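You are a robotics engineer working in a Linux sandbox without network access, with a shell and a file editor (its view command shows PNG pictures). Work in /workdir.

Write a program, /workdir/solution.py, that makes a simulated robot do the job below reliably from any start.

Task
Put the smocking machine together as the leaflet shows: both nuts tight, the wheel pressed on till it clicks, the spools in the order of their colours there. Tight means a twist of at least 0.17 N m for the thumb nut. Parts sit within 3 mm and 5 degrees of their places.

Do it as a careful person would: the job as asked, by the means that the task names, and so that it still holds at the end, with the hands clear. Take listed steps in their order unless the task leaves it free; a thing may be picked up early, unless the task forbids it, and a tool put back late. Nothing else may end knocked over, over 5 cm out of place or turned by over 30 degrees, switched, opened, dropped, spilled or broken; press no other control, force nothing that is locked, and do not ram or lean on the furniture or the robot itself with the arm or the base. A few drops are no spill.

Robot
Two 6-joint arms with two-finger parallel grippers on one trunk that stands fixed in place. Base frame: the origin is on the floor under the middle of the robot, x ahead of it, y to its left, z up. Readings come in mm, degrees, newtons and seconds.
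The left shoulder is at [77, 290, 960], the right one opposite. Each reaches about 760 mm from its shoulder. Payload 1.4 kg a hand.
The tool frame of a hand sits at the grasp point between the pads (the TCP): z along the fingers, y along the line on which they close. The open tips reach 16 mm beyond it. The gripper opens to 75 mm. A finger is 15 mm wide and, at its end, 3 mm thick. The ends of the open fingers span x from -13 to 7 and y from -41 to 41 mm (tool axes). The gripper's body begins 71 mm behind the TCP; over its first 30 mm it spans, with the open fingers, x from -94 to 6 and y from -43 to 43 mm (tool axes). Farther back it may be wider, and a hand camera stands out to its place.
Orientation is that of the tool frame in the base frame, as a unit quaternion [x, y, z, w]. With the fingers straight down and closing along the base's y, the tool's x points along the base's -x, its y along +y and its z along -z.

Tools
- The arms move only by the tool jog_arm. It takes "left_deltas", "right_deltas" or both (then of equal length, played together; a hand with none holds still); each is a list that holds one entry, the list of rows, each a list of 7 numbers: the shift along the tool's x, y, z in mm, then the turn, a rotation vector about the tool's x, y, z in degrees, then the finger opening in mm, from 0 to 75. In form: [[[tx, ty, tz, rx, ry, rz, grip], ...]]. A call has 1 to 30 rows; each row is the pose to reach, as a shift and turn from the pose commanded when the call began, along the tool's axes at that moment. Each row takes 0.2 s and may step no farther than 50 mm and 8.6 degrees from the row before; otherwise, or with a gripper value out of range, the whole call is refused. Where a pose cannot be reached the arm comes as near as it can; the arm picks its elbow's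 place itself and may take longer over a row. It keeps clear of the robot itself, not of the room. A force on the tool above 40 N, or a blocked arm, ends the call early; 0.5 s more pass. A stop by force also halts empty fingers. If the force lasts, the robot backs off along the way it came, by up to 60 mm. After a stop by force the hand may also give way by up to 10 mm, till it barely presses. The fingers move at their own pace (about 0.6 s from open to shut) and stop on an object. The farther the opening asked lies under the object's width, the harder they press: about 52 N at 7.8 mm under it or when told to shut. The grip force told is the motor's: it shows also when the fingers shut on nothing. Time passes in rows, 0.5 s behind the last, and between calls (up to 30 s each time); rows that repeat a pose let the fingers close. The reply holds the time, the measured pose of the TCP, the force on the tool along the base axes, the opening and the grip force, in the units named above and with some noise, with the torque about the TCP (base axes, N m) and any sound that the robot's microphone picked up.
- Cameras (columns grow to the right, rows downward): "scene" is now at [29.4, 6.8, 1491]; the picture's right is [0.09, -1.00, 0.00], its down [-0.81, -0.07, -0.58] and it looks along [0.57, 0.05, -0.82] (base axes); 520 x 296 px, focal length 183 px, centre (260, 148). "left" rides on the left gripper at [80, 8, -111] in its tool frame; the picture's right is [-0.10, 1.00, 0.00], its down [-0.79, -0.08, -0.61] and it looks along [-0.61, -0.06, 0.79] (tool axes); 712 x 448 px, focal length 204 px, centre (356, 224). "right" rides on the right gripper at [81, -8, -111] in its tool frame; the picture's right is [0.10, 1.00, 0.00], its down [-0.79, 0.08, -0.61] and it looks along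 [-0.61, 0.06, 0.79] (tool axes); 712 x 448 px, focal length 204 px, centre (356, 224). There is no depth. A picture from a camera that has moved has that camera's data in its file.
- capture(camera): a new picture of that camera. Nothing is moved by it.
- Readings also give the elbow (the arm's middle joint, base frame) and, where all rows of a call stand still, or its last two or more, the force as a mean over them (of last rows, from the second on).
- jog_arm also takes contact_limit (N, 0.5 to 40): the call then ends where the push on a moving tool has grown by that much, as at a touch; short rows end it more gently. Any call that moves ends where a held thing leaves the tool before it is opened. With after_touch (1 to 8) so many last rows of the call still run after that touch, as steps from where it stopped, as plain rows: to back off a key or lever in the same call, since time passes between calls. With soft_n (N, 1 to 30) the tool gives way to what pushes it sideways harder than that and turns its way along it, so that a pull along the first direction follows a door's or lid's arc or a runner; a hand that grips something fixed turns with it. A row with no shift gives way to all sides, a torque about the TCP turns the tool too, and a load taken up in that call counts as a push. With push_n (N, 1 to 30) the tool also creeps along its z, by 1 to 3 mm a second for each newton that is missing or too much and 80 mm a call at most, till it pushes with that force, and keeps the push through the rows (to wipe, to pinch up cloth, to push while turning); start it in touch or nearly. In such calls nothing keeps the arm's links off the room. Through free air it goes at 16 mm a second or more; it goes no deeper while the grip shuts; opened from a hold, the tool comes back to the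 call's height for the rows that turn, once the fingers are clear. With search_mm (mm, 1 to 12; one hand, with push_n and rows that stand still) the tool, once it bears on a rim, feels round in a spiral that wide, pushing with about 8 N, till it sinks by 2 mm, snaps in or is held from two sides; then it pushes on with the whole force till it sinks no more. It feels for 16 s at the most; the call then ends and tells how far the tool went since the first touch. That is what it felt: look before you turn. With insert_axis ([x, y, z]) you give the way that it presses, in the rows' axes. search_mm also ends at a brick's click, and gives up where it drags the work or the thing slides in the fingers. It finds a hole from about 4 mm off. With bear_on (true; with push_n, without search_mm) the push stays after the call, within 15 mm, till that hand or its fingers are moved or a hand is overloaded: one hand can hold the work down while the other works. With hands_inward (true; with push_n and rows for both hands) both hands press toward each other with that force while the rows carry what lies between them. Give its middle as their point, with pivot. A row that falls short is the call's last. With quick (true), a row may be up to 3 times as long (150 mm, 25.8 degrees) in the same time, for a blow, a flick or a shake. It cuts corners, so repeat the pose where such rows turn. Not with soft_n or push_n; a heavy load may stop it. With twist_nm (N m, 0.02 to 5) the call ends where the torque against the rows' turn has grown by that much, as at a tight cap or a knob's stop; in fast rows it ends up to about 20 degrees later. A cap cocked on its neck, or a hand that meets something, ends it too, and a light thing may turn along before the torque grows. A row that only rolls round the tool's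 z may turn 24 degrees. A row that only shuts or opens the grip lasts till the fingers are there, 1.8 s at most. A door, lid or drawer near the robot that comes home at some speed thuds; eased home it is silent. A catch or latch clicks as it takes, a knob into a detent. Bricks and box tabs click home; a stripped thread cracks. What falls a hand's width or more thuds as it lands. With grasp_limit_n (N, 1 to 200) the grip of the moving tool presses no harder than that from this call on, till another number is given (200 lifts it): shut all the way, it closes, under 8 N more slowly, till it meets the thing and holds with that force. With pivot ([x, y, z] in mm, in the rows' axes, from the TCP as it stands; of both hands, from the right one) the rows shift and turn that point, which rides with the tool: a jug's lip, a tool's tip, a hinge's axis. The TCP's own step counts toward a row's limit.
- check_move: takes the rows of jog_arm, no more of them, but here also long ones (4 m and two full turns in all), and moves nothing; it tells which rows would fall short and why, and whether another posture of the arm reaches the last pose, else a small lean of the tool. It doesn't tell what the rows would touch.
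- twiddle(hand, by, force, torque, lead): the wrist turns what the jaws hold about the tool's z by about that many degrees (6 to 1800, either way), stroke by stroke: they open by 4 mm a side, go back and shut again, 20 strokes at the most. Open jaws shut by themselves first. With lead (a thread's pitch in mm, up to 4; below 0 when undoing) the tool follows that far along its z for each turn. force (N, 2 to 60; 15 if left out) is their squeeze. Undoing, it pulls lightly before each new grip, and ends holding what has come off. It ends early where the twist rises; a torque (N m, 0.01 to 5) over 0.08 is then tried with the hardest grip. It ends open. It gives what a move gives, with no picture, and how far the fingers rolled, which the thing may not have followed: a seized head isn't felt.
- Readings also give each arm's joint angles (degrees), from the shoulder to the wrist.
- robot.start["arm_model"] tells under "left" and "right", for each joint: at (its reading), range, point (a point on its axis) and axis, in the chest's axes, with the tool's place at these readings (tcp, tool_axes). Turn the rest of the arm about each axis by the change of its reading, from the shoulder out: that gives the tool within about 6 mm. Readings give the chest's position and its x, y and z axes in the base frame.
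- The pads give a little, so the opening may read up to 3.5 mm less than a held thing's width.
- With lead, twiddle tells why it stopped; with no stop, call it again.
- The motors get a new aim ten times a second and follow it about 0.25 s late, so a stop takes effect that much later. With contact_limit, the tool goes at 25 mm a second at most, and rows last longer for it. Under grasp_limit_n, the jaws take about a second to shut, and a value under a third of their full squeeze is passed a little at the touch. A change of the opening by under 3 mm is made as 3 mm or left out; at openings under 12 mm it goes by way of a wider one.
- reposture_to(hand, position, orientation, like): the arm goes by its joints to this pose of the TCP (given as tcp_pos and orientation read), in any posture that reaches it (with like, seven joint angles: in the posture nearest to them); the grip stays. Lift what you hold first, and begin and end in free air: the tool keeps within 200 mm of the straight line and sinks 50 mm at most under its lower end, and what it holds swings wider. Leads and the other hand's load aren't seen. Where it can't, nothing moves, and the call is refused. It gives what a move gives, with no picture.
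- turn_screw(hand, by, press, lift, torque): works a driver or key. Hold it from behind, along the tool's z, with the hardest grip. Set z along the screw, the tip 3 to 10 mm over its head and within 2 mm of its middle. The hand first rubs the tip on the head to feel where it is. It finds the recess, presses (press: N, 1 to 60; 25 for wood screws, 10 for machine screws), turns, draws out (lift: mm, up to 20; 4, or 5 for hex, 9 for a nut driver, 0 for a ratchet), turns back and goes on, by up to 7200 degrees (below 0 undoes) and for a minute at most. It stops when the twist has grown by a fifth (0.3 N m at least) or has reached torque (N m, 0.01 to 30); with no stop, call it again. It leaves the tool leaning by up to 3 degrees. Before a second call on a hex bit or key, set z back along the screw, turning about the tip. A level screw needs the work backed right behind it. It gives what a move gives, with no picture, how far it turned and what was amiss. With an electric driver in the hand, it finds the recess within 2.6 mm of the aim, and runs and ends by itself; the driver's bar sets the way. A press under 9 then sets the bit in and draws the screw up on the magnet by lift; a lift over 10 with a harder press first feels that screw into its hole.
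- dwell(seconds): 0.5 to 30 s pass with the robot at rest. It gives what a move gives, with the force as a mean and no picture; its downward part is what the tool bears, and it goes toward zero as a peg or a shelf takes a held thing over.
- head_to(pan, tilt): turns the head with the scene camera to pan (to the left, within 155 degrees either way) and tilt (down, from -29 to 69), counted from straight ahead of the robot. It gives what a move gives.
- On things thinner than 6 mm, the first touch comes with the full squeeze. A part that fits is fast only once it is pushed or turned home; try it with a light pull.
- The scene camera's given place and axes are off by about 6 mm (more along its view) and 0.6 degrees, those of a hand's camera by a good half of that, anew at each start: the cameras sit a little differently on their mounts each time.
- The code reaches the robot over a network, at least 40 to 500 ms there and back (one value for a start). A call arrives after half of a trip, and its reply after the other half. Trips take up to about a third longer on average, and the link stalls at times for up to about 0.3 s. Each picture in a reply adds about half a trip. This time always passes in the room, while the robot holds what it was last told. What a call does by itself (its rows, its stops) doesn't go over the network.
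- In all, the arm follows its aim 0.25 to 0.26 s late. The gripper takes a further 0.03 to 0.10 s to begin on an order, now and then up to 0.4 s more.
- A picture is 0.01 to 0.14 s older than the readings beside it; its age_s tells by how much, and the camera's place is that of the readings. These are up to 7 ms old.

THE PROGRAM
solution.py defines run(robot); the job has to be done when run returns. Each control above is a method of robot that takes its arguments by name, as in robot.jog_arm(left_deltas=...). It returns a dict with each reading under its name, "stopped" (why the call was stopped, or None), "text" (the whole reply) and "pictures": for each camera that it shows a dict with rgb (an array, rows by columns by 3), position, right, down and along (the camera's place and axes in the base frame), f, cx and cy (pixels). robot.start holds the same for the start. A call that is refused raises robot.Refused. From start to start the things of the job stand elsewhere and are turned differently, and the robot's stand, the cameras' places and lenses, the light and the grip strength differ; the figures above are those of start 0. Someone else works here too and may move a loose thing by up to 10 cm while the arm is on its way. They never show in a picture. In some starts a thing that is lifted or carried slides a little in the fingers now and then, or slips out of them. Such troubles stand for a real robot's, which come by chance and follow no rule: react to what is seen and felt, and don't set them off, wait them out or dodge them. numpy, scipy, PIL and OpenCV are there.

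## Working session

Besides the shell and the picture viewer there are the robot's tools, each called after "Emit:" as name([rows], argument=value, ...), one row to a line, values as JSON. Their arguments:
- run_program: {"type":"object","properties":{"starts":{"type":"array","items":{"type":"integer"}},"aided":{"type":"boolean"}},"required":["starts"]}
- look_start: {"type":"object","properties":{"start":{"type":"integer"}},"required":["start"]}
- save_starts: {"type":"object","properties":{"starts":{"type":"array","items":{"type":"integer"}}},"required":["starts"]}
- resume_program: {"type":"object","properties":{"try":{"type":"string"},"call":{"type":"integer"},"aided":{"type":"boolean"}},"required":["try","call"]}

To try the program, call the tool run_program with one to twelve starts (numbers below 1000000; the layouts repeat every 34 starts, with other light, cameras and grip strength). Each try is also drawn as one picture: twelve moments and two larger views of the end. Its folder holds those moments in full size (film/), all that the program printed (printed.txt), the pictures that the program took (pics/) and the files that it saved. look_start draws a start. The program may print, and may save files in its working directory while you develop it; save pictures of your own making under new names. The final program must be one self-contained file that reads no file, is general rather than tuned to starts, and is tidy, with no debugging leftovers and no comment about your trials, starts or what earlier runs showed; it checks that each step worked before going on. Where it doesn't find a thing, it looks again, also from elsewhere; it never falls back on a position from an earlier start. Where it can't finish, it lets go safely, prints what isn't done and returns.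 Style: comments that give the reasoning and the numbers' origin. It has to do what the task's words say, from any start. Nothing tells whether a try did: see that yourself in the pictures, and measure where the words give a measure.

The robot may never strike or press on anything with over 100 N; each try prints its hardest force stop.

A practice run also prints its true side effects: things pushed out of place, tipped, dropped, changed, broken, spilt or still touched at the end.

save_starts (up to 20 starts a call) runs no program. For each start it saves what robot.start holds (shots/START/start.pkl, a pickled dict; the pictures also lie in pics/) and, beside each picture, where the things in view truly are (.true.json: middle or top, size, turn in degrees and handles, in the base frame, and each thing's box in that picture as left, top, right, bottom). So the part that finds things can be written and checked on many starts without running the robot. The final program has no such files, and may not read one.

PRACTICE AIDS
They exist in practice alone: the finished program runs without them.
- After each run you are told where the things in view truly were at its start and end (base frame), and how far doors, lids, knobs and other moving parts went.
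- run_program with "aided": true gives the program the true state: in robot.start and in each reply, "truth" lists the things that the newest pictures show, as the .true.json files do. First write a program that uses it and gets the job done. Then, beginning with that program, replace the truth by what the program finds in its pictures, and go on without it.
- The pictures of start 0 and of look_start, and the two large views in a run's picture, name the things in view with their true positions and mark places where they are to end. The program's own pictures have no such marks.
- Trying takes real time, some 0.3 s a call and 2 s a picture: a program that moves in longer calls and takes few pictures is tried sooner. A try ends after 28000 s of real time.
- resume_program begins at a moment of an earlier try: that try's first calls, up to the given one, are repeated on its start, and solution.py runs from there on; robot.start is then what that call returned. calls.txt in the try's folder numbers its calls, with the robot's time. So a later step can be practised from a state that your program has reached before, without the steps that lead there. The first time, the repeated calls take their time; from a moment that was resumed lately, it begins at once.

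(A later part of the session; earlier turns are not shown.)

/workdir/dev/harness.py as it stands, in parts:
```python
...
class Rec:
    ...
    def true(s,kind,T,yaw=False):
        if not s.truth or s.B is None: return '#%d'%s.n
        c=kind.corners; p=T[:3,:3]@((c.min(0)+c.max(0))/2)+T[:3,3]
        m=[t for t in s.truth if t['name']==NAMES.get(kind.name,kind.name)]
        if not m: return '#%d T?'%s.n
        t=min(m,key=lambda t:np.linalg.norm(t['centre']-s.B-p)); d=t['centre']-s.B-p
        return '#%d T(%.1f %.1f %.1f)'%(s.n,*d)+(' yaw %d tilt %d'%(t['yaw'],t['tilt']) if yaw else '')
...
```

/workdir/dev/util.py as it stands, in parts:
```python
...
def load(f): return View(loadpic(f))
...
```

```bash
cd /workdir; for s in 136 138 139 141 144 149 151 155 157 161 162 166; do echo "## $s"; grep -E "TROUBLE|!!|JUDGE" runs/031_start$s/trace.txt | cut -c1-190 | head -24; done
```

```text
## 136
TROUBLE right cheek the right hand does not get to its place 69 173.3
!! call 388 None stopped in row 8 (right hand): the torque grew by the amount asked; the commanded pose is now the measured one
!! call 392 None stopped in row 10 (right hand): the torque grew by the amount asked; the commanded pose is now the measured one
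TROUBLE left thumb nut the machine's base is not to be seen 440 1088.7
TROUBLE left thumb nut the machine's base is not to be seen 476 1186.4
!! call 591 None stopped in row 14 (right hand): the torque grew by the amount asked; the commanded pose is now the measured one
!! call 598 None stopped in row 14 (right hand): the held thing left the tool; the commanded pose is now the measured one
TROUBLE left thumb nut stopped in row 14 (right hand): the held thing left the tool; the commanded pose is now the measured one 598 1593.5
!! call 643 None stopped in row 18 (right hand): the held thing left the tool; the commanded pose is now the measured one
TROUBLE left thumb nut stopped in row 18 (right hand): the held thing left the tool; the commanded pose is now the measured one 643 1716.7
!! call 705 snap None
TROUBLE spool 3 from the left the left arm does not reach there 827 2145.6
TROUBLE spool 3 from the left the left arm does not reach there 828 2147.5
TROUBLE spool 3 from the left the left arm does not reach there 829 2148.6
TROUBLE spool 3 from the left the left arm does not reach there 830 2149.7
TROUBLE spool 3 from the left the left arm does not reach there 831 2150.8
TROUBLE spool 3 from the left the left arm does not reach there 832 2151.8
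TROUBLE spool 3 from the left the left arm does not reach there 833 2152.9
TROUBLE spool 3 from the left the left arm does not reach there 834 2154.0
TROUBLE spool 3 from the left the left arm does not reach there 835 2155.1
TROUBLE spool 3 from the left the left arm does not reach there 836 2156.2
TROUBLE spool 3 from the left the left arm does not reach there 837 2157.3
TROUBLE spool 3 from the left the left arm does not reach there 838 2158.3
TROUBLE spool 3 from the left the left arm does not reach there 839 2159.4
## 138
!! call 496 None stopped in row 9 (right hand): the torque grew by the amount asked; the commanded pose is now the measured one
!! call 512 None stopped in row 13 (right hand): the held thing left the tool; the commanded pose is now the measured one
TROUBLE right thumb nut stopped in row 13 (right hand): the held thing left the tool; the commanded pose is now the measured one 512 1123.1
!! call 547 None stopped in row 16 (right hand): the torque grew by the amount asked; the commanded pose is now the measured one
!! call 554 None stopped in row 12 (right hand): the held thing left the tool; the commanded pose is now the measured one
TROUBLE right thumb nut stopped in row 12 (right hand): the held thing left the tool; the commanded pose is now the measured one 554 1210.1
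!! call 577 None stopped in row 13 (right hand): the held thing left the tool; the commanded pose is now the measured one
TROUBLE right thumb nut stopped in row 13 (right hand): the held thing left the tool; the commanded pose is now the measured one 577 1262.1
!! call 605 None stopped in row 15 (right hand): the held thing left the tool; the commanded pose is now the measured one
TROUBLE right thumb nut stopped in row 15 (right hand): the held thing left the tool; the commanded pose is now the measured one 605 1321.6
TROUBLE left thumb nut the left thumb nut does not sit right 704 1589.8
TROUBLE left thumb nut the thumb nut is not where it was 762 1782.1
TROUBLE left thumb nut the part for the left thumb nut is missing 818 1966.9
TROUBLE left thumb nut the part for the left thumb nut is missing 876 2157.9
TROUBLE left thumb nut the part for the left thumb nut is missing 932 2341.8
TROUBLE left thumb nut the left arm does not reach there 990 2532.9
TROUBLE hand wheel the wheel has not clicked 1037 2636.3
TROUBLE hand wheel the hand wheel is not where it was 1075 2728.1
TROUBLE hand wheel the hand wheel is not where it was 1091 2771.4
TROUBLE hand wheel the hand wheel is not where it was 1107 2814.4
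TROUBLE spool 2 from the left the spool does not go in 1230 3135.8
## 139
TROUBLE right cheek the cheek jams 77 201.0
TROUBLE right bearing block the bearing block jams 201 503.3
!! call 475 None stopped in row 14 (right hand): the torque grew by the amount asked; the commanded pose is now the measured one
!! call 481 None stopped in row 11 (right hand): the torque grew by the amount asked; the commanded pose is now the measured one
!! call 614 None stopped in row 5 (left hand): the torque grew by the amount asked; the commanded pose is now the measured one
!! call 622 None stopped in row 7 (left hand): the torque grew by the amount asked; the commanded pose is now the measured one
TROUBLE hand wheel the hand wheel jams 653 1750.4
!! call 734 None stopped in row 6 (right hand): the arm was blocked; the commanded pose is now the measured one
TROUBLE hand wheel stopped in row 6 (right hand): the arm was blocked; the commanded pose is now the measured one 736 1947.7
TROUBLE hand wheel the hand wheel is not where it was 762 2015.5
TROUBLE hand wheel the hand wheel is not where it was 778 2064.2
## 141
TROUBLE top roller the top roller jams 190 477.7
TROUBLE top roller there is no way to put the top roller aside 192 481.2
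TROUBLE top roller there is no way to put the top roller aside 194 507.6
TROUBLE top roller there is no way to put the top roller aside 196 533.2
TROUBLE top roller there is no way to put the top roller aside 198 558.3
## 144
TROUBLE drive roller things have moved about the drive roller 102 257.8
TROUBLE left top strap the top strap does not go in 298 646.2
!! call 431 None stopped in row 11 (right hand): the torque grew by the amount asked; the commanded pose is now the measured one
!! call 439 None stopped in row 6 (right hand): the torque grew by the amount asked; the commanded pose is now the measured one
TROUBLE left thumb nut row 19 (row 19: the arm would meet the robot's body; short by 5.0 mm and 0.0 degrees) 447 1115.1
TROUBLE left thumb nut row 19 (row 19: the arm would meet the robot's body; short by 4.0 mm and 0.0 degrees) 456 1151.5
TROUBLE left thumb nut row 16 (row 16: the arm would meet the robot's body; short by 14.0 mm and 0.0 degrees) 471 1199.3
TROUBLE left thumb nut row 16 (row 16: the arm would meet the robot's body; short by 14.0 mm and 0.0 degrees) 486 1246.9
TROUBLE hand wheel the wheel has not clicked 540 1394.0
TROUBLE hand wheel the hand wheel is not where it was 574 1488.2
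TROUBLE hand wheel the hand wheel is not where it was 604 1578.4
TROUBLE hand wheel the hand wheel is not where it was 640 1676.9
## 149
!! call 403 None stopped in row 10 (right hand): the torque grew by the amount asked; the commanded pose is now the measured one
!! call 413 None stopped in row 5 (right hand): the torque grew by the amount asked; the commanded pose is now the measured one
!! call 418 None stopped in row 6 (right hand): the torque grew by the amount asked; the commanded pose is now the measured one
!! call 560 None stopped in row 7 (left hand): the torque grew by the amount asked; the commanded pose is now the measured one
!! call 564 None stopped in row 8 (left hand): the torque grew by the amount asked; the commanded pose is now the measured one
TROUBLE hand wheel the hand wheel jams 591 1713.5
TROUBLE hand wheel the wheel has not clicked 676 1965.4
TROUBLE hand wheel the hand wheel is not where it was 696 2023.7
TROUBLE hand wheel the hand wheel is not where it was 712 2072.0
## 151
TROUBLE right bearing block the fingers did not get hold of the bearing block 148 341.2
TROUBLE right bearing block the fingers did not get hold of the bearing block 169 399.0
TROUBLE right bearing block the fingers did not get hold of the bearing block 190 456.3
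TROUBLE right bearing block the fingers did not get hold of the bearing block 213 517.9
TROUBLE right bearing block the fingers did not get hold of the bearing block 235 592.4
## 155
!! call 370 None stopped in row 9 (right hand): the torque grew by the amount asked; the commanded pose is now the measured one
!! call 375 None stopped in row 22 (right hand): the torque grew by the amount asked; the commanded pose is now the measured one
TROUBLE left thumb nut row 11 (row 11: joint 4 at its end (1 is at the shoulder); short by 6.0 mm and 3.0 degrees) 381 990.0
!! call 501 None stopped in row 6 (right hand): the torque grew by the amount asked; the commanded pose is now the measured one
!! call 506 None stopped in row 7 (right hand): the torque grew by the amount asked; the commanded pose is now the measured one
TROUBLE hand wheel the hand wheel jams 544 1492.6
!! call 619 None stopped in row 6 (right hand): the arm was blocked; the commanded pose is now the measured one
TROUBLE hand wheel stopped in row 6 (right hand): the arm was blocked; the commanded pose is now the measured one 621 1673.0
TROUBLE hand wheel the hand wheel is not where it was 646 1735.2
TROUBLE hand wheel the hand wheel is not where it was 668 1792.5
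TROUBLE spool 2 from the left the spool is not where it was 720 1930.8
## 157
TROUBLE right bearing block the bearing block does not go in 201 474.4
TROUBLE right bearing block the bearing block does not go in 256 601.9
!! call 568 None stopped in row 21 (right hand): the held thing left the tool; the commanded pose is now the measured one
TROUBLE right thumb nut stopped in row 21 (right hand): the held thing left the tool; the commanded pose is now the measured one 568 1464.0
!! call 579 None stopped in row 22 (right hand): the held thing left the tool; the commanded pose is now the measured one
TROUBLE right thumb nut stopped in row 22 (right hand): the held thing left the tool; the commanded pose is now the measured one 579 1502.0
!! call 609 None stopped in row 6 (right hand): the torque grew by the amount asked; the commanded pose is now the measured one
!! call 613 None stopped in row 7 (right hand): the torque grew by the amount asked; the commanded pose is now the measured one
!! call 754 None stopped in row 11 (right hand): the torque grew by the amount asked; the commanded pose is now the measured one
!! call 760 None stopped in row 8 (right hand): the torque grew by the amount asked; the commanded pose is now the measured one
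!! call 797 snap None
## 161
TROUBLE drive roller the machine's base is not to be seen 113 316.9
TROUBLE drive roller there is no way to put the drive roller aside 115 320.9
TROUBLE drive roller there is no way to put the drive roller aside 117 350.4
TROUBLE drive roller there is no way to put the drive roller aside 119 379.0
TROUBLE drive roller there is no way to put the drive roller aside 121 406.3
JUDGE right cheek [ 0.   0.  -0.2] yaw -90.0 tilt 0
JUDGE left cheek [ 0.   0.  -0.2] yaw -90.0 tilt 0
JUDGE drive roller [-30.  -24.8  65. ] yaw 43.0 tilt 93
JUDGE top roller [  45. -249.  -46.] yaw 180.0 tilt 90
JUDGE right top strap [  1.  247.  -71.3] yaw 58.0 tilt 0
JUDGE left top strap [  1.   77.  -71.3] yaw 58.0 tilt 0
JUDGE right thumb nut [-177.5  -35.   -79.5] yaw 12.0 tilt 0
JUDGE left thumb nut [-177.5 -205.   -79.5] yaw 12.0 tilt 0
JUDGE hand wheel [-149.  -208.8  -14. ] yaw 180.0 tilt 90
JUDGE spool 1 from the left [-25.  91. -16.] yaw 174.0 tilt 0
JUDGE spool 2 from the left [-25. 131. -16.] yaw 174.0 tilt 0
JUDGE spool 3 from the left [-25. 171. -16.] yaw 174.0 tilt 0
JUDGE spool 4 from the left [-25. 211. -16.] yaw 174.0 tilt 0
JUDGE spool 5 from the left [-25. 251. -16.] yaw 174.0 tilt 0
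## 162
## 166
TROUBLE right bearing block the bearing block jams 160 329.8
TROUBLE right bearing block row 19 (row 19: the arm would meet the robot's body; short by 13.0 mm and 0.0 degrees) 163 347.5
TROUBLE right bearing block row 2 (row 2: the arm would meet the robot's body; short by 10.0 mm and 0.0 degrees) 166 361.1
TROUBLE right bearing block row 2 (row 2: the arm would meet the robot's body; short by 12.0 mm and 0.0 degrees) 169 375.5
TROUBLE right bearing block row 2 (row 2: the arm would meet the robot's body; short by 12.0 mm and 0.0 degrees) 172 389.5
```

```bash
cd /workdir; for s in 139 149; do echo "## $s"; awk '/===== hand wheel/{f=1} f' runs/031_start$s/trace.txt | grep -vE "^look|  base|miss" | cut -c1-200 | head -75; done
```

```text
## 139
===== hand wheel [-123.59 -319.68  772.63] right 2.5 to [  25.78 -110.74  786.95] call 626
sight hand wheel 0.80 118 [ 0.34 -0.52 -0.01 -0.19 -0.    0.95] #629 T(0.3 0.2 0.4)
sight hand wheel 0.83 114 [-0.13 -0.24  0.04  0.15 -0.   -0.85] #633 T(0.4 0.4 0.3)
sight hand wheel 0.78 132 [-0.05  0.52 -0.03 -0.1   0.   -0.14] #637 T(0.4 -0.1 0.4)
  width 42.9 44.0 [ 2.25 -0.61 -0.7 ]
  hold 0.79 102 [-0.  -0.1 -0.3 -0.1 -0.   0. ] 42.9 [ 2.9 -1.6 -2.8] #640 T(-0.0 -0.3 1.8)
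  hold 0.70 92 alt 0.84 100 [-0.1  0.7 -5.4  1.6  0.  -0.2] [ 0.  -0.  -0.3 -0.   0.  -0. ] 42.9 [-7.5  0.4  2.2] #642 T(0.4 -0.9 1.4)
  hold 0.68 89 alt 0.84 97 [-0.   0.9 -6.6  2.2  0.  -0.2] [ 0.   0.  -0.2 -0.1 -0.  -0.1] 42.9 [ 9.  -1.2 -3.2] #644 T(0.5 -0.7 1.3)
  hold 0.71 93 [ 0.  -0.  -0.3 -0.1  0.  -0. ] 42.9 [-9.  -2.6  0.5] #646 T(0.4 -0.2 2.2)
  rim 10 [0. 0. 0.] 6.6 [-9.  -2.6  0.5] [0.15 0.05 4.99]
  hold 0.68 89 [ 0.   0.  -0.4 -0.   0.  -0.1] 42.9 [ 5.7 -5.3  0. ] #648 T(0.7 -1.0 1.9)
  seat 5.8 [ 5.7 -5.3  0. ]
  hold 0.71 93 [ 0.  -0.  -0.3 -0.1  0.  -0. ] 42.9 [-0.5 -3.5  1.1] #650 T(0.6 -0.6 2.0)
  seat 4.2 [-0.5 -3.5  1.1]
  hold 0.69 91 [ 0.  -0.  -0.4 -0.1  0.  -0. ] 42.9 [-7.7 -4.5 -1.8] #652 T(0.3 -0.8 1.9)
  seat 4.1 [-7.7 -4.5 -1.8]
TROUBLE hand wheel the hand wheel jams 653 1750.4
  hold 0.80 105 [-0.  -0.  -0.3 -0.1  0.  -0. ] 42.9 [-2.8  1.5  2.4] #657 T(0.5 0.1 1.9)
sight hand wheel 0.80 142 [ 5.34 -0.42 -0.04  0.27 -0.07  0.04] #661 T(0.6 -0.9 0.5)
sits cheek 0.68 117 [-0.36  0.03  0.48  0.13  0.01  0.14] [0.68] [ 25.95 -84.85 752.95]
sits cheek 0.79 154 [-0.13 -0.38  0.33 -2.42  2.38  0.3 ] [0.79] [ 25.92  85.15 752.95]
sits drive roller 0.72 303 [ 1.18  2.68 -0.42  1.39 -0.    0.97] [0.72] [ 25.93   0.15 786.95]
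sits drive roller 0.57 770 [ 0.17  1.73  1.23  0.08 -0.   -0.81] [0.57] [ 25.93   0.15 786.95]
sits bearing block 0.60 279 [ 0.41  0.32 -0.35  0.34 -0.52  0.18] [0.6] [ 25.95 -84.85 799.95]
sits bearing block 0.54 153 [ 1.64  1.48 -0.19  4.44 -0.22  1.9 ] [0.54] [ 25.92  85.15 799.95]
sits bearing block 0.52 253 [ 1.93  0.61 -0.7   0.22  1.59  2.31] [0.52] [ 25.92  85.15 799.95]
sits top roller 0.75 1095 [ 0.43 -0.26 -0.05  0.41 -0.    0.2 ] [0.75] [ 25.93   0.15 812.95]
sits top strap 0.80 733 [ 0.16 -0.38 -0.19 -0.17 -0.24 -0.5 ] [0.8] [ 25.95 -84.85 824.25]
sits top strap 0.56 573 [-2.62  1.22  3.39 -2.58  0.17  0.95] [0.56] [ 25.92  85.15 824.25]
sits top strap 0.51 487 [ 0.53  0.24  1.78 -2.55 -2.56  0.22] [0.51] [ 25.92  85.15 824.25]
sits thumb nut 0.72 642 [-0.93 -0.11  0.78  1.38  1.31 -0.  ] [0.72 0.45 0.5 ] [ 42.45 -84.85 835.45]
sits thumb nut 0.31 481 [-0.55 -0.67  1.05  1.12  0.82 -0.  ] [0.31 0.35 0.31] [ 42.42  85.15 835.45]
sits thumb nut 0.75 375 [-0.2   6.21  0.39 -2.34  1.15  0.02] [0.75 0.3  0.38] [ 42.7   84.49 835.46]
===== hand wheel [ -75.55 -220.07  770.54] right 2.5 to [  25.54 -110.65  786.95] call 693
sight hand wheel 0.78 103 [-0.04 -0.06 -0.03 -0.11  0.03 -0.58] #697 T(0.6 -0.9 0.5)
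sight hand wheel 0.76 106 [ 0.01 -0.17 -0.03 -0.13  0.04 -0.43] #699 T(0.6 -0.7 0.5)
sight hand wheel 0.70 117 [ 0.04  0.07 -0.06 -0.15  0.04  0.59] #707 T(0.5 -0.8 0.6)
  width 42.5 44.0 [ 2.82 -1.25 -0.74]
  hold 0.68 87 alt 0.88 102 [ 0.1  0.4 -6.1  0.1 -0.   0.2] [ 0.1  0.2 -0.5 -0.2  0.1  0.1] 42.5 [ 0.2  0.4 -4.7] #710 T(0.5 -0.9 0.6)
  hold 0.57 72 alt 0.91 105 [-0.1  0.9 -8.7  1.6 -0.   0.1] SLID [-0.1  0.9 -8.7  1.6 -0.   0.1] 42.5 [-5.5  0.8  1.4] #712 T(0.1 -2.1 8.6)
  hold 0.93 105 [ 0.  -0.  -0.2  0.  -0.   0. ] 42.5 [ 4.  -1.1 -2.8] #714 T(0.8 -2.0 8.5)
  hold 0.92 104 [ 0.  -0.  -0.2  0.1 -0.   0.1] 42.5 [ 4.7 -2.6 -1.9] #716 T(-0.0 -1.7 9.2)
  rim 10 [0. 0. 0.] 3.3 [ 4.7 -2.6 -1.9] [-1.97  0.01  1.04]
  hold 0.91 103 [ 0.  -0.  -0.2  0.1 -0.   0.1] 42.5 [-3.2 -3.3 -2.5] #718 T(0.2 -1.6 8.8)
  seat 3.4 [-3.2 -3.3 -2.5]
backing [(-80, 60, 260, np.float64(31.284760173980466), np.float64(32.62438811592892), np.float64(0.7578152376115155))]
  press 3 [-8.99 -1.87  0.34] [-0.75  2.58 -1.64] [-2.65  0.2   0.7  -0.37  0.13 -0.46] [ 0.46  0.38  0.02 -0.02  0.06  0.03] 
  press 7 [-4.07 -7.28 -1.38] [-5.25  5.64  2.39] [ 3.09 -0.29  3.03 -0.62 -0.68 -0.43] [ 0.18  0.6   0.53  0.45  0.12 -0.05] 
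  press 11 [  2.77 -10.22  -0.58] [ 7.74  8.13 -2.46] [-4.77 -0.96 -2.19 -0.72  1.15 -0.47] [ 0.46  0.49  0.45  0.53  0.12 -0.1 ] 
  press 15 [  0.39 -14.94  -2.45] [-6.43 12.99  1.47] [ 1.39 -2.36  5.8  -0.98  0.32 -0.44] [ 0.56  0.85  0.9   1.04  0.23 -0.18] 
  press 19 [  8.94 -19.75  -1.5 ] [ 7.22 15.72 -1.  ] [-5.06 -2.03  0.05 -1.42  1.53 -0.15] [-0.18  1.75  1.2   1.57  0.13 -0.2 ] 
  press 23 [ -4.86 -21.73  -3.94] [-2.96 19.47 -1.09] [-5.17 -2.76  2.08 -1.06  2.17 -0.41] [ 0.98  2.66  2.59  1.65  0.38 -0.07] 
  press 27 [ -0.44 -23.17  -2.15] [-9.72 21.68  1.02] [-3.97 -4.12  2.41 -0.84  2.19 -0.86] [ 0.91 11.07 11.51  5.29  0.39  0.09] 
  press 31 [  8.41 -27.65  -2.66] [ 1.33 24.1  -2.03] [-4.17 -4.75  2.56 -1.29  2.3  -0.81] [ 0.58 11.49 12.3   6.08  0.23 -0.02] 
  press 35 [ -0.09 -28.81  -3.24] [ 6.39 25.75 -2.65] [-4.34 -4.27  3.13 -1.36  2.14 -0.78] [ 1.05 11.85 13.29  6.29  0.19 -0.02] 
  press 39 [ -7.41 -32.09  -2.71] [-8.94 30.69 -1.27] [-4.92 -5.37  2.57 -1.5   2.33 -1.02] [ 0.81 13.29 15.09  6.81  0.33  0.03] 
!! call 734 None stopped in row 6 (right hand): the arm was blocked; the commanded pose is now the measured one
TROUBLE hand wheel stopped in row 6 (right hand): the arm was blocked; the commanded pose is now the measured one 736 1947.7
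sits cheek 0.69 138 [-0.78  0.64  0.43  0.8   0.12 -0.18] [0.69] [ 25.81 -84.04 752.96]
sits cheek 0.88 142 [-0.4  -1.11  0.15  0.63  0.53  0.08] [0.88] [ 25.6   85.96 752.96]
sits drive roller 0.80 250 [ 0.25 -0.15  0.48  0.22  0.01  0.22] [0.8] [ 25.71   0.96 786.96]
sits bearing block 0.67 105 [-1.52 -0.17  0.25  0.34 -0.34 -0.63] [0.67] [ 25.81 -84.04 799.96]
sits bearing block 0.70 60 [-0.33 -1.59  0.06 -0.15  0.34  0.01] [0.7] [ 25.6   85.96 799.96]
sits top roller 0.72 478 [-1.72 -2.67 -0.54 -0.06 -0.    1.39] [0.72] [ 25.71   0.96 812.96]
sits top roller 0.75 1165 [-0.06 -2.11 -0.25  0.04 -0.   -0.25] [0.75] [ 25.71   0.96 812.96]
sits top strap 0.80 803 [-0.   -0.21  0.03 -0.56 -0.24 -0.52] [0.8] [ 25.81 -84.04 824.26]
sits top strap 0.81 472 [-0.29 -1.4   0.95  0.25 -0.88  0.09] [0.81] [ 25.6   85.96 824.26]
sits thumb nut 0.74 663 [-0.85  0.04  0.76  1.21  1.2  -0.  ] [0.74] [ 42.31 -84.02 835.46]
sits thumb nut 0.81 343 [-1.21 -0.83  1.02  0.72  1.8  -0.  ] [0.81] [ 42.1   85.98 835.46]
sits hand wheel 0.16 588 [ 0.27 -1.14 -0.24 -6.8  -0.02  1.31] [0.16 0.14 0.17] [  25.85 -111.24  786.96]
sits hand wheel 0.22 571 [-0.28 -2.54 -1.55 -3.9  -0.02 -1.76] [0.22 0.19 0.19] [  25.85 -111.24  786.96]
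sight hand wheel 0.36 76 [  1.35   0.28   1.73 -13.61  -0.02  -0.88] #762 T(-1.2 -33.0 -22.7)
TROUBLE hand wheel the hand wheel is not where it was 762 2015.5
sits cheek 0.66 132 [-0.48  0.43  0.71  0.18 -0.21  0.92] [0.66] [ 25.88 -84.08 752.95]
sits cheek 0.91 133 [-0.35 -0.86  0.27  0.47  0.21 -0.04] [0.91] [ 25.64  85.92 752.96]
## 149
===== hand wheel [-123.64 -319.7   772.62] right 2.5 to [  24.66 -111.11  786.97] call 568
sight hand wheel 0.83 117 [ 0.12 -0.59  0.05  0.12 -0.   -0.06] #571 T(-0.5 0.3 0.3)
sight hand wheel 0.80 116 [-0.06  0.09  0.06  0.12 -0.   -0.12] #573 T(-0.4 0.2 0.3)
sight hand wheel 0.72 130 [ 0.05  0.15  0.1   0.06 -0.   -0.22] #575 T(-0.5 0.1 0.2)
  width 42.6 44.0 [-0.62 -0.1   0.95]
  hold 0.76 108 [-0.   0.1 -0.6 -0.3  0.   0. ] 42.6 [ 1.1 -1.6 -4.4] #578 T(0.0 -0.7 1.4)
  hold 0.64 90 alt 0.85 108 [-0.   0.8 -7.   1.4 -0.  -0.2] SLID [-0.   0.8 -7.   1.4 -0.  -0.2] 42.6 [-2.2  0.   3. ] #580 T(0.2 -1.4 7.6)
  hold 0.86 109 [-0.   0.  -0.1  0.   0.  -0.1] 42.6 [ 1.5 -1.1 -4.2] #582 T(-0.3 -0.8 7.9)
  hold 0.87 111 [-0.   0.1  0.  -0.   0.  -0.1] 42.6 [-7.1 -1.9  1.4] #584 T(-0.3 -1.8 7.7)
  rim 10 [0. 0. 0.] 7.0 [-7.1 -1.9  1.4] [2.   0.06 2.42]
  hold 0.86 110 [-0.   0.1 -0.   0.   0.  -0.1] 42.6 [-4.3 -5.4 -0.7] #586 T(0.5 -0.4 7.6)
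  seat 6.4 [-4.3 -5.4 -0.7]
  hold 0.86 110 [-0.   0.1 -0.1  0.   0.  -0.1] 42.6 [-3.8 -4.6 -1.6] #588 T(0.0 -0.5 8.1)
  seat 4.3 [-3.8 -4.6 -1.6]
  hold 0.86 110 [-0.   0.1 -0.1  0.   0.  -0.1] 42.6 [-3.7 -4.7 -2.8] #590 T(0.3 -1.2 7.6)
  seat 3.6 [-3.7 -4.7 -2.8]
TROUBLE hand wheel the hand wheel jams 591 1713.5
  hold 0.86 109 [ 0.1 -0.1 -0.  -0.1 -0.1 -0. ] 42.6 [ 0.1 -1.9  1.6] #599 T(-0.3 0.5 7.6)
sight hand wheel 0.77 109 [-2.09 -0.01 -0.03  0.01  0.01 -1.01] #603 T(-0.5 0.2 0.4)
sits cheek 0.78 91 [-0.16  0.47  0.17 -0.36 -0.    2.02] [0.78] [ 25.5  -84.69 752.96]
sits cheek 0.74 151 [-0.39  0.24  0.03 -3.33  0.25  1.72] [0.74] [ 26.8   85.3  752.96]
sits drive roller 0.63 267 [ 1.49  2.52  1.67  1.93 -0.01 -0.78] [0.63] [ 26.15   0.3  786.96]
sits drive roller 0.59 800 [ 0.01 -1.28  0.2   0.77 -0.    0.38] [0.59] [ 25.86   0.06 786.96]
sits bearing block 0.60 281 [ 0.5   0.72 -0.48 -0.03 -0.14 -0.14] [0.6] [ 25.23 -84.94 799.96]
sits bearing block 0.47 136 [ 1.05 -0.12 -0.95 -1.45 -0.38  0.47] [0.47] [ 26.5   85.06 799.96]
sits top roller 0.66 1195 [ 0.31  1.06 -0.47  0.57 -0.03  0.23] [0.66] [ 25.86   0.06 812.96]
sits top strap 0.77 853 [ 0.34  0.02 -0.35 -0.08  0.06  0.32] [0.77] [ 25.23 -84.94 824.26]
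sits top strap 0.75 510 [-0.21  4.58  0.33 -2.07  0.19  0.57] [0.75] [ 26.5   85.06 824.26]
sits top strap 0.43 591 [-0.7   0.72  0.76  0.13  0.34  0.39] [0.43] [ 26.5   85.06 824.26]
sits thumb nut 0.65 764 [ 0.04 -0.11  0.2   1.29  1.68  0.01] [0.65 0.64 0.41] [ 41.73 -85.06 835.46]
sits thumb nut 0.32 424 [-1.25 -0.7   2.43  1.54  3.65 -0.01] [0.32 0.3  0.28] [ 43.    84.93 835.46]
sits thumb nut 0.70 421 [-0.79  5.99  0.75 -1.02 -0.2   0.01] [0.7  0.28 0.28] [ 42.52  84.54 835.46]
===== hand wheel [-142.48   28.83  770.55] right 2.5 to [  24.72 -110.54  786.96] call 629
sight hand wheel 0.76 106 [-0.01  0.18 -0.02  0.07  0.07  0.57] #633 T(-0.5 -0.0 0.5)
sight hand wheel 0.72 106 [-0.1   0.31 -0.04  0.05  0.05 -0.24] #635 T(-0.4 -0.3 0.5)
sight hand wheel 0.67 122 [-0.24  0.02 -0.06 -0.06 -0.05 -0.37] #640 T(-0.2 -0.3 0.6)
  width 42.6 44.0 [ 0.36  0.68 -0.33]
  hold 0.60 85 alt 0.86 112 [ 0.8 -0.7 -5.7 -0.3 -0.3  0.1] SLID [ 0.8 -0.7 -5.7 -0.3 -0.3  0.1] 42.6 [-0.3  1.3 -3.8] #643 T(-0.2 0.4 6.1)
  hold 0.83 105 [-0.  -0.  -0.3  0.2 -0.  -0. ] 42.6 [-0.1  0.4  2.5] #649 T(-0.2 -1.0 6.5)
  hold 0.83 106 [-0.  -0.  -0.3  0.2 -0.   0. ] 42.6 [ 1.  -1.1 -2.2] #651 T(-0.2 -1.3 6.9)
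  hold 0.83 106 [ 0.  -0.1 -0.4  0.1 -0.   0.1] 42.6 [-5.3 -0.3 -0.1] #653 T(-0.4 -0.8 7.2)
  rim 10 [0. 0. 0.] 3.9 [-5.3 -0.3 -0.1] [1.89 0.04 2.88]
  hold 0.83 106 [ 0.  -0.1 -0.5  0.1 -0.   0.1] 42.6 [ 4.1 -2.9  0.3] #655 T(0.3 -0.8 7.5)
  seat 3.9 [ 4.1 -2.9  0.3]
  hold 0.83 106 [ 0.  -0.1 -0.5  0.1 -0.   0.1] 42.6 [-6.4 -2.7  0.3] #657 T(0.3 -1.1 7.4)
  seat 3.6 [-6.4 -2.7  0.3]
  hold 0.83 106 [ 0.  -0.1 -0.5  0.1 -0.   0.1] 42.6 [-0.5 -2.7  1.1] #659 T(-0.4 -0.3 6.8)
  seat 3.4 [-0.5 -2.7  1.1]
backing [(-100, 50, 180, np.float64(28.644659422112696), 0, 0.6660195862139962)]
  press 3 [-6.66 -2.15  0.22] [-7.72  3.97  2.25] [ 2.6   1.85  2.98 -0.07 -0.66 -0.34] [-0.15  0.33  0.    0.02  0.11  0.04] 
  press 7 [ 5.82 -8.68  0.35] [ 3.92  6.65 -0.67] [-3.78  1.3  -2.48  0.14  0.66 -0.21] [-0.07  0.77  1.11  0.63  0.13 -0.06] 
  press 11 [ -1.96 -10.6   -0.09] [-5.37  9.79  0.39] [ 0.63  0.7   2.38 -0.04  0.15 -0.04] [ 0.52  0.1   1.62  0.52  0.21 -0.12] 
  press 15 [  4.86 -15.44  -0.12] [-1.33 12.24 -0.17] [-4.27  0.69 -0.56 -0.27  1.04 -0.1 ] [0.62 0.9  1.34 0.61 0.24 0.11] 
  press 19 [  1.15 -17.8   -0.82] [-6.74 16.84  2.22] [ 0.6  -0.27  3.14 -0.42  0.49  0.09] [0.54 0.62 1.54 0.72 0.28 0.07] 
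  press 23 [ -1.15 -17.92  -0.5 ] [ 3.74 18.75 -0.24] [-5.07 -1.64  2.85 -1.52  1.77 -0.01] [ 1.23  9.67 10.52  4.33 -0.18  0.44] 
  press 27 [ -7.08 -21.14   0.16] [-9.25 22.44  2.96] [ 0.38 -2.38  5.65 -1.53  1.36  0.02] [ 0.53  9.89 10.32  4.47 -0.06  0.43] 
  press 31 [  4.66 -26.8   -0.24] [ 4.46 25.79 -0.04] [-6.49 -2.74  1.77 -1.88  3.01  0.11] [ 0.55 10.4  10.98  4.72 -0.24  0.45] 
  press 35 [ -1.75 -28.01  -2.63] [-8.96 29.7   1.22] [-2.1  -3.19  6.55 -2.    2.39  0.16] [ 0.12 10.46 11.17  5.03 -0.15  0.46] 
  press 39 [  7.13 -35.51  -2.16] [-9.2  33.43  3.62] [-3.85 -3.1   4.71 -2.24  3.21  0.36] [-0.56 11.33 11.44  5.53 -0.33  0.45] 
TROUBLE hand wheel the wheel has not clicked 676 1965.4
sits cheek 0.74 91 [ 0.27  0.52 -0.01 -0.39 -0.15  1.94] [0.74] [ 25.85 -84.14 752.95]
sits cheek 0.88 120 [ 0.05 -0.05  0.06 -0.1  -0.58  0.27] [0.88] [ 26.35  85.86 752.95]
sits drive roller 0.71 219 [ 0.63 -0.83  1.77  0.99 -0.02 -0.51] [0.71] [ 26.1    0.86 786.95]
sits bearing block 0.67 84 [-0.22 -0.02 -0.08  3.13 -0.03  0.27] [0.67] [ 25.84 -84.14 799.95]
sits bearing block 0.66 75 [ 0.54  0.12  0.32 -0.25  0.46  0.72] [0.66] [ 26.35  85.86 799.95]
sits top roller 0.67 443 [-0.32  0.37 -0.88 -2.85  0.01 -2.42] [0.67] [ 26.1    0.86 812.95]
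sits top strap 0.76 184 [-0.   -0.25 -0.03  2.09 -1.46 -0.33] [0.76] [ 25.84 -84.14 824.25]
sits top strap 0.84 133 [-0.76 -0.35  0.09 -0.34  0.37 -0.51] [0.84] [ 26.35  85.86 824.25]
sits thumb nut 0.77 91 [-0.31 -0.42  0.1   1.05  2.08  0.01] [0.77] [ 42.34 -84.19 835.45]
sits thumb nut 0.79 55 [-0.37  0.03 -0.03 -1.23  0.67  0.  ] [0.79] [ 42.85  85.81 835.45]
sits hand wheel 0.32 132 [ 0.91  1.72  0.47 -0.69  0.    0.26] [0.32 0.33 0.29] [  25.78 -111.34  786.95]
sits hand wheel 0.29 543 [ 0.83  2.41 -0.96  2.17 -0.01 -0.61] [0.29 0.28 0.28] [  25.26 -111.45  786.94]
sight hand wheel 0.30 60 [ 0.8   1.18  0.35  3.91 -0.06  0.85] #696 T(-17.1 -34.7 -16.3)
TROUBLE hand wheel the hand wheel is not where it was 696 2023.7
sits cheek 0.73 88 [-0.03  0.42  0.1  -0.4   0.05  1.99] [0.73] [ 25.86 -84.19 752.94]
```

```bash
cd /workdir; python - <<'E'
import json
d=json.load(open('shots/0/pics/000_scene.true.json')) if __import__('os').path.exists('shots/0/pics/000_scene.true.json') else None
import glob
print(glob.glob('shots/0/*'),glob.glob('shots/0/pics/*'))
for t in (d if isinstance(d,list) else d.get('things',d)): print({k:v for k,v in t.items() if k!='box'})
E
cat v.py; python v.py /tmp/a.png 1 runs/031_start139/dbg_0637.jpg runs/031_start139/dbg_0640.jpg runs/031_start139/dbg_0642.jpg runs/031_start139/dbg_0644.jpg runs/031_start139/dbg_0646.jpg runs/031_start139/dbg_0652.jpg runs/031_start139/dbg_0710.jpg runs/031_start139/dbg_0712.jpg c=4
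```

```text
['shots/0/start.pkl', 'shots/0/pics'] ['shots/0/pics/000_scene.png', 'shots/0/pics/000_left.json', 'shots/0/pics/000_left.png', 'shots/0/pics/000_scene.json', 'shots/0/pics/000_scene.true.json', 'shots/0/pics/000_right.true.json', 'shots/0/pics/000_right.png', 'shots/0/pics/000_left.true.json', 'shots/0/pics/000_right.json']
{'name': 'slotted cheek', 'centre': [560.0, 185.0, 793.0], 'size': [12.0, 50.0, 85.0], 'yaw': -90.0, 'tilt': 0, 'foot_top_z': [751.0, 836.0]}
{'name': 'bearing block', 'centre': [504.0, 254.0, 756.0], 'size': [19.0, 22.0, 14.0], 'yaw': 25.0, 'tilt': 0, 'foot_top_z': [749.0, 763.0]}
{'name': 'top strap', 'centre': [343.0, -80.0, 753.0], 'size': [15.0, 50.0, 9.0], 'yaw': 135.0, 'tilt': 0, 'foot_top_z': [749.0, 758.0]}
{'name': 'slotted cheek', 'centre': [560.0, 115.0, 793.0], 'size': [12.0, 50.0, 85.0], 'yaw': -90.0, 'tilt': 0, 'foot_top_z': [751.0, 836.0]}
{'name': 'bearing block', 'centre': [422.0, 226.0, 756.0], 'size': [19.0, 22.0, 14.0], 'yaw': 157.0, 'tilt': 0, 'foot_top_z': [749.0, 763.0]}
{'name': 'top strap', 'centre': [398.0, -201.0, 753.0], 'size': [15.0, 50.0, 9.0], 'yaw': -159.0, 'tilt': 0, 'foot_top_z': [749.0, 758.0]}
{'name': 'drive roller', 'centre': [510.0, -360.0, 767.0], 'size': [25.0, 25.0, 207.0], 'yaw': 180.0, 'tilt': 90, 'foot_top_z': [754.0, 780.0]}
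{'name': 'top roller', 'centre': [580.0, -350.0, 767.0], 'size': [25.0, 25.0, 188.0], 'yaw': 180.0, 'tilt': 90, 'foot_top_z': [754.0, 780.0]}
{'name': 'gathering spool', 'centre': [388.0, 75.0, 764.0], 'size': [24.0, 23.0, 30.0], 'yaw': -25.0, 'tilt': 0, 'foot_top_z': [749.0, 779.0]}
{'name': 'gathering spool', 'centre': [475.0, 334.0, 751.0], 'size': [24.0, 23.0, 30.0], 'yaw': -8.0, 'tilt': 90, 'foot_top_z': [736.0, 766.0]}
{'name': 'gathering spool', 'centre': [576.0, 40.0, 764.0], 'size': [24.0, 23.0, 30.0], 'yaw': 97.0, 'tilt': 0, 'foot_top_z': [749.0, 779.0]}
{'name': 'gathering spool', 'centre': [351.0, 222.0, 764.0], 'size': [24.0, 23.0, 30.0], 'yaw': 149.0, 'tilt': 0, 'foot_top_z': [749.0, 779.0]}
{'name': 'gathering spool', 'centre': [561.0, 240.0, 764.0], 'size': [24.0, 23.0, 30.0], 'yaw': -17.0, 'tilt': 0, 'foot_top_z': [749.0, 779.0]}
{'name': 'thumb nut', 'centre': [469.0, -250.0, 756.0], 'size': [25.0, 24.0, 14.0], 'yaw': -95.0, 'tilt': 0, 'foot_top_z': [749.0, 763.0]}
{'name': 'thumb nut', 'centre': [365.0, -371.0, 756.0], 'size': [25.0, 24.0, 14.0], 'yaw': -153.0, 'tilt': 0, 'foot_top_z': [749.0, 763.0]}
{'name': 'hand wheel', 'centre': [386.0, -420.0, 773.0], 'size': [44.0, 44.0, 16.0], 'yaw': 180.0, 'tilt': 90, 'foot_top_z': [749.0, 796.0]}
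import sys,cv2,numpy as np
# v.py out scale file[:x0,y0,x1,y1] ...   (hand pictures are shown upright)
out=sys.argv[1]; sc=float(sys.argv[2]); ims=[]
cols=None
for a in sys.argv[3:]:
    if a.startswith('c='): cols=int(a[2:]); continue
    f,*c=a.split(':')
    im=cv2.imread(f)
    if im.shape[1]==712: im=im[::-1,::-1]
    if c:
        x0,y0,x1,y1=map(int,c[0].split(',')); im=im[y0:y1,x0:x1]
    ims.append(cv2.resize(im,None,fx=sc,fy=sc,interpolation=cv2.INTER_CUBIC))
cols=cols or (1 if len(ims)==1 else 2)
H=max(i.shape[0] for i in ims);W=max(i.shape[1] for i in ims)
R=-(-len(ims)//cols); M=np.zeros((R*H,cols*W,3),np.uint8)
for k,i in enumerate(ims): M[k//cols*H:k//cols*H+i.shape[0],k%cols*W:k%cols*W+i.shape[1]]=i
cv2.imwrite(out,M)
```

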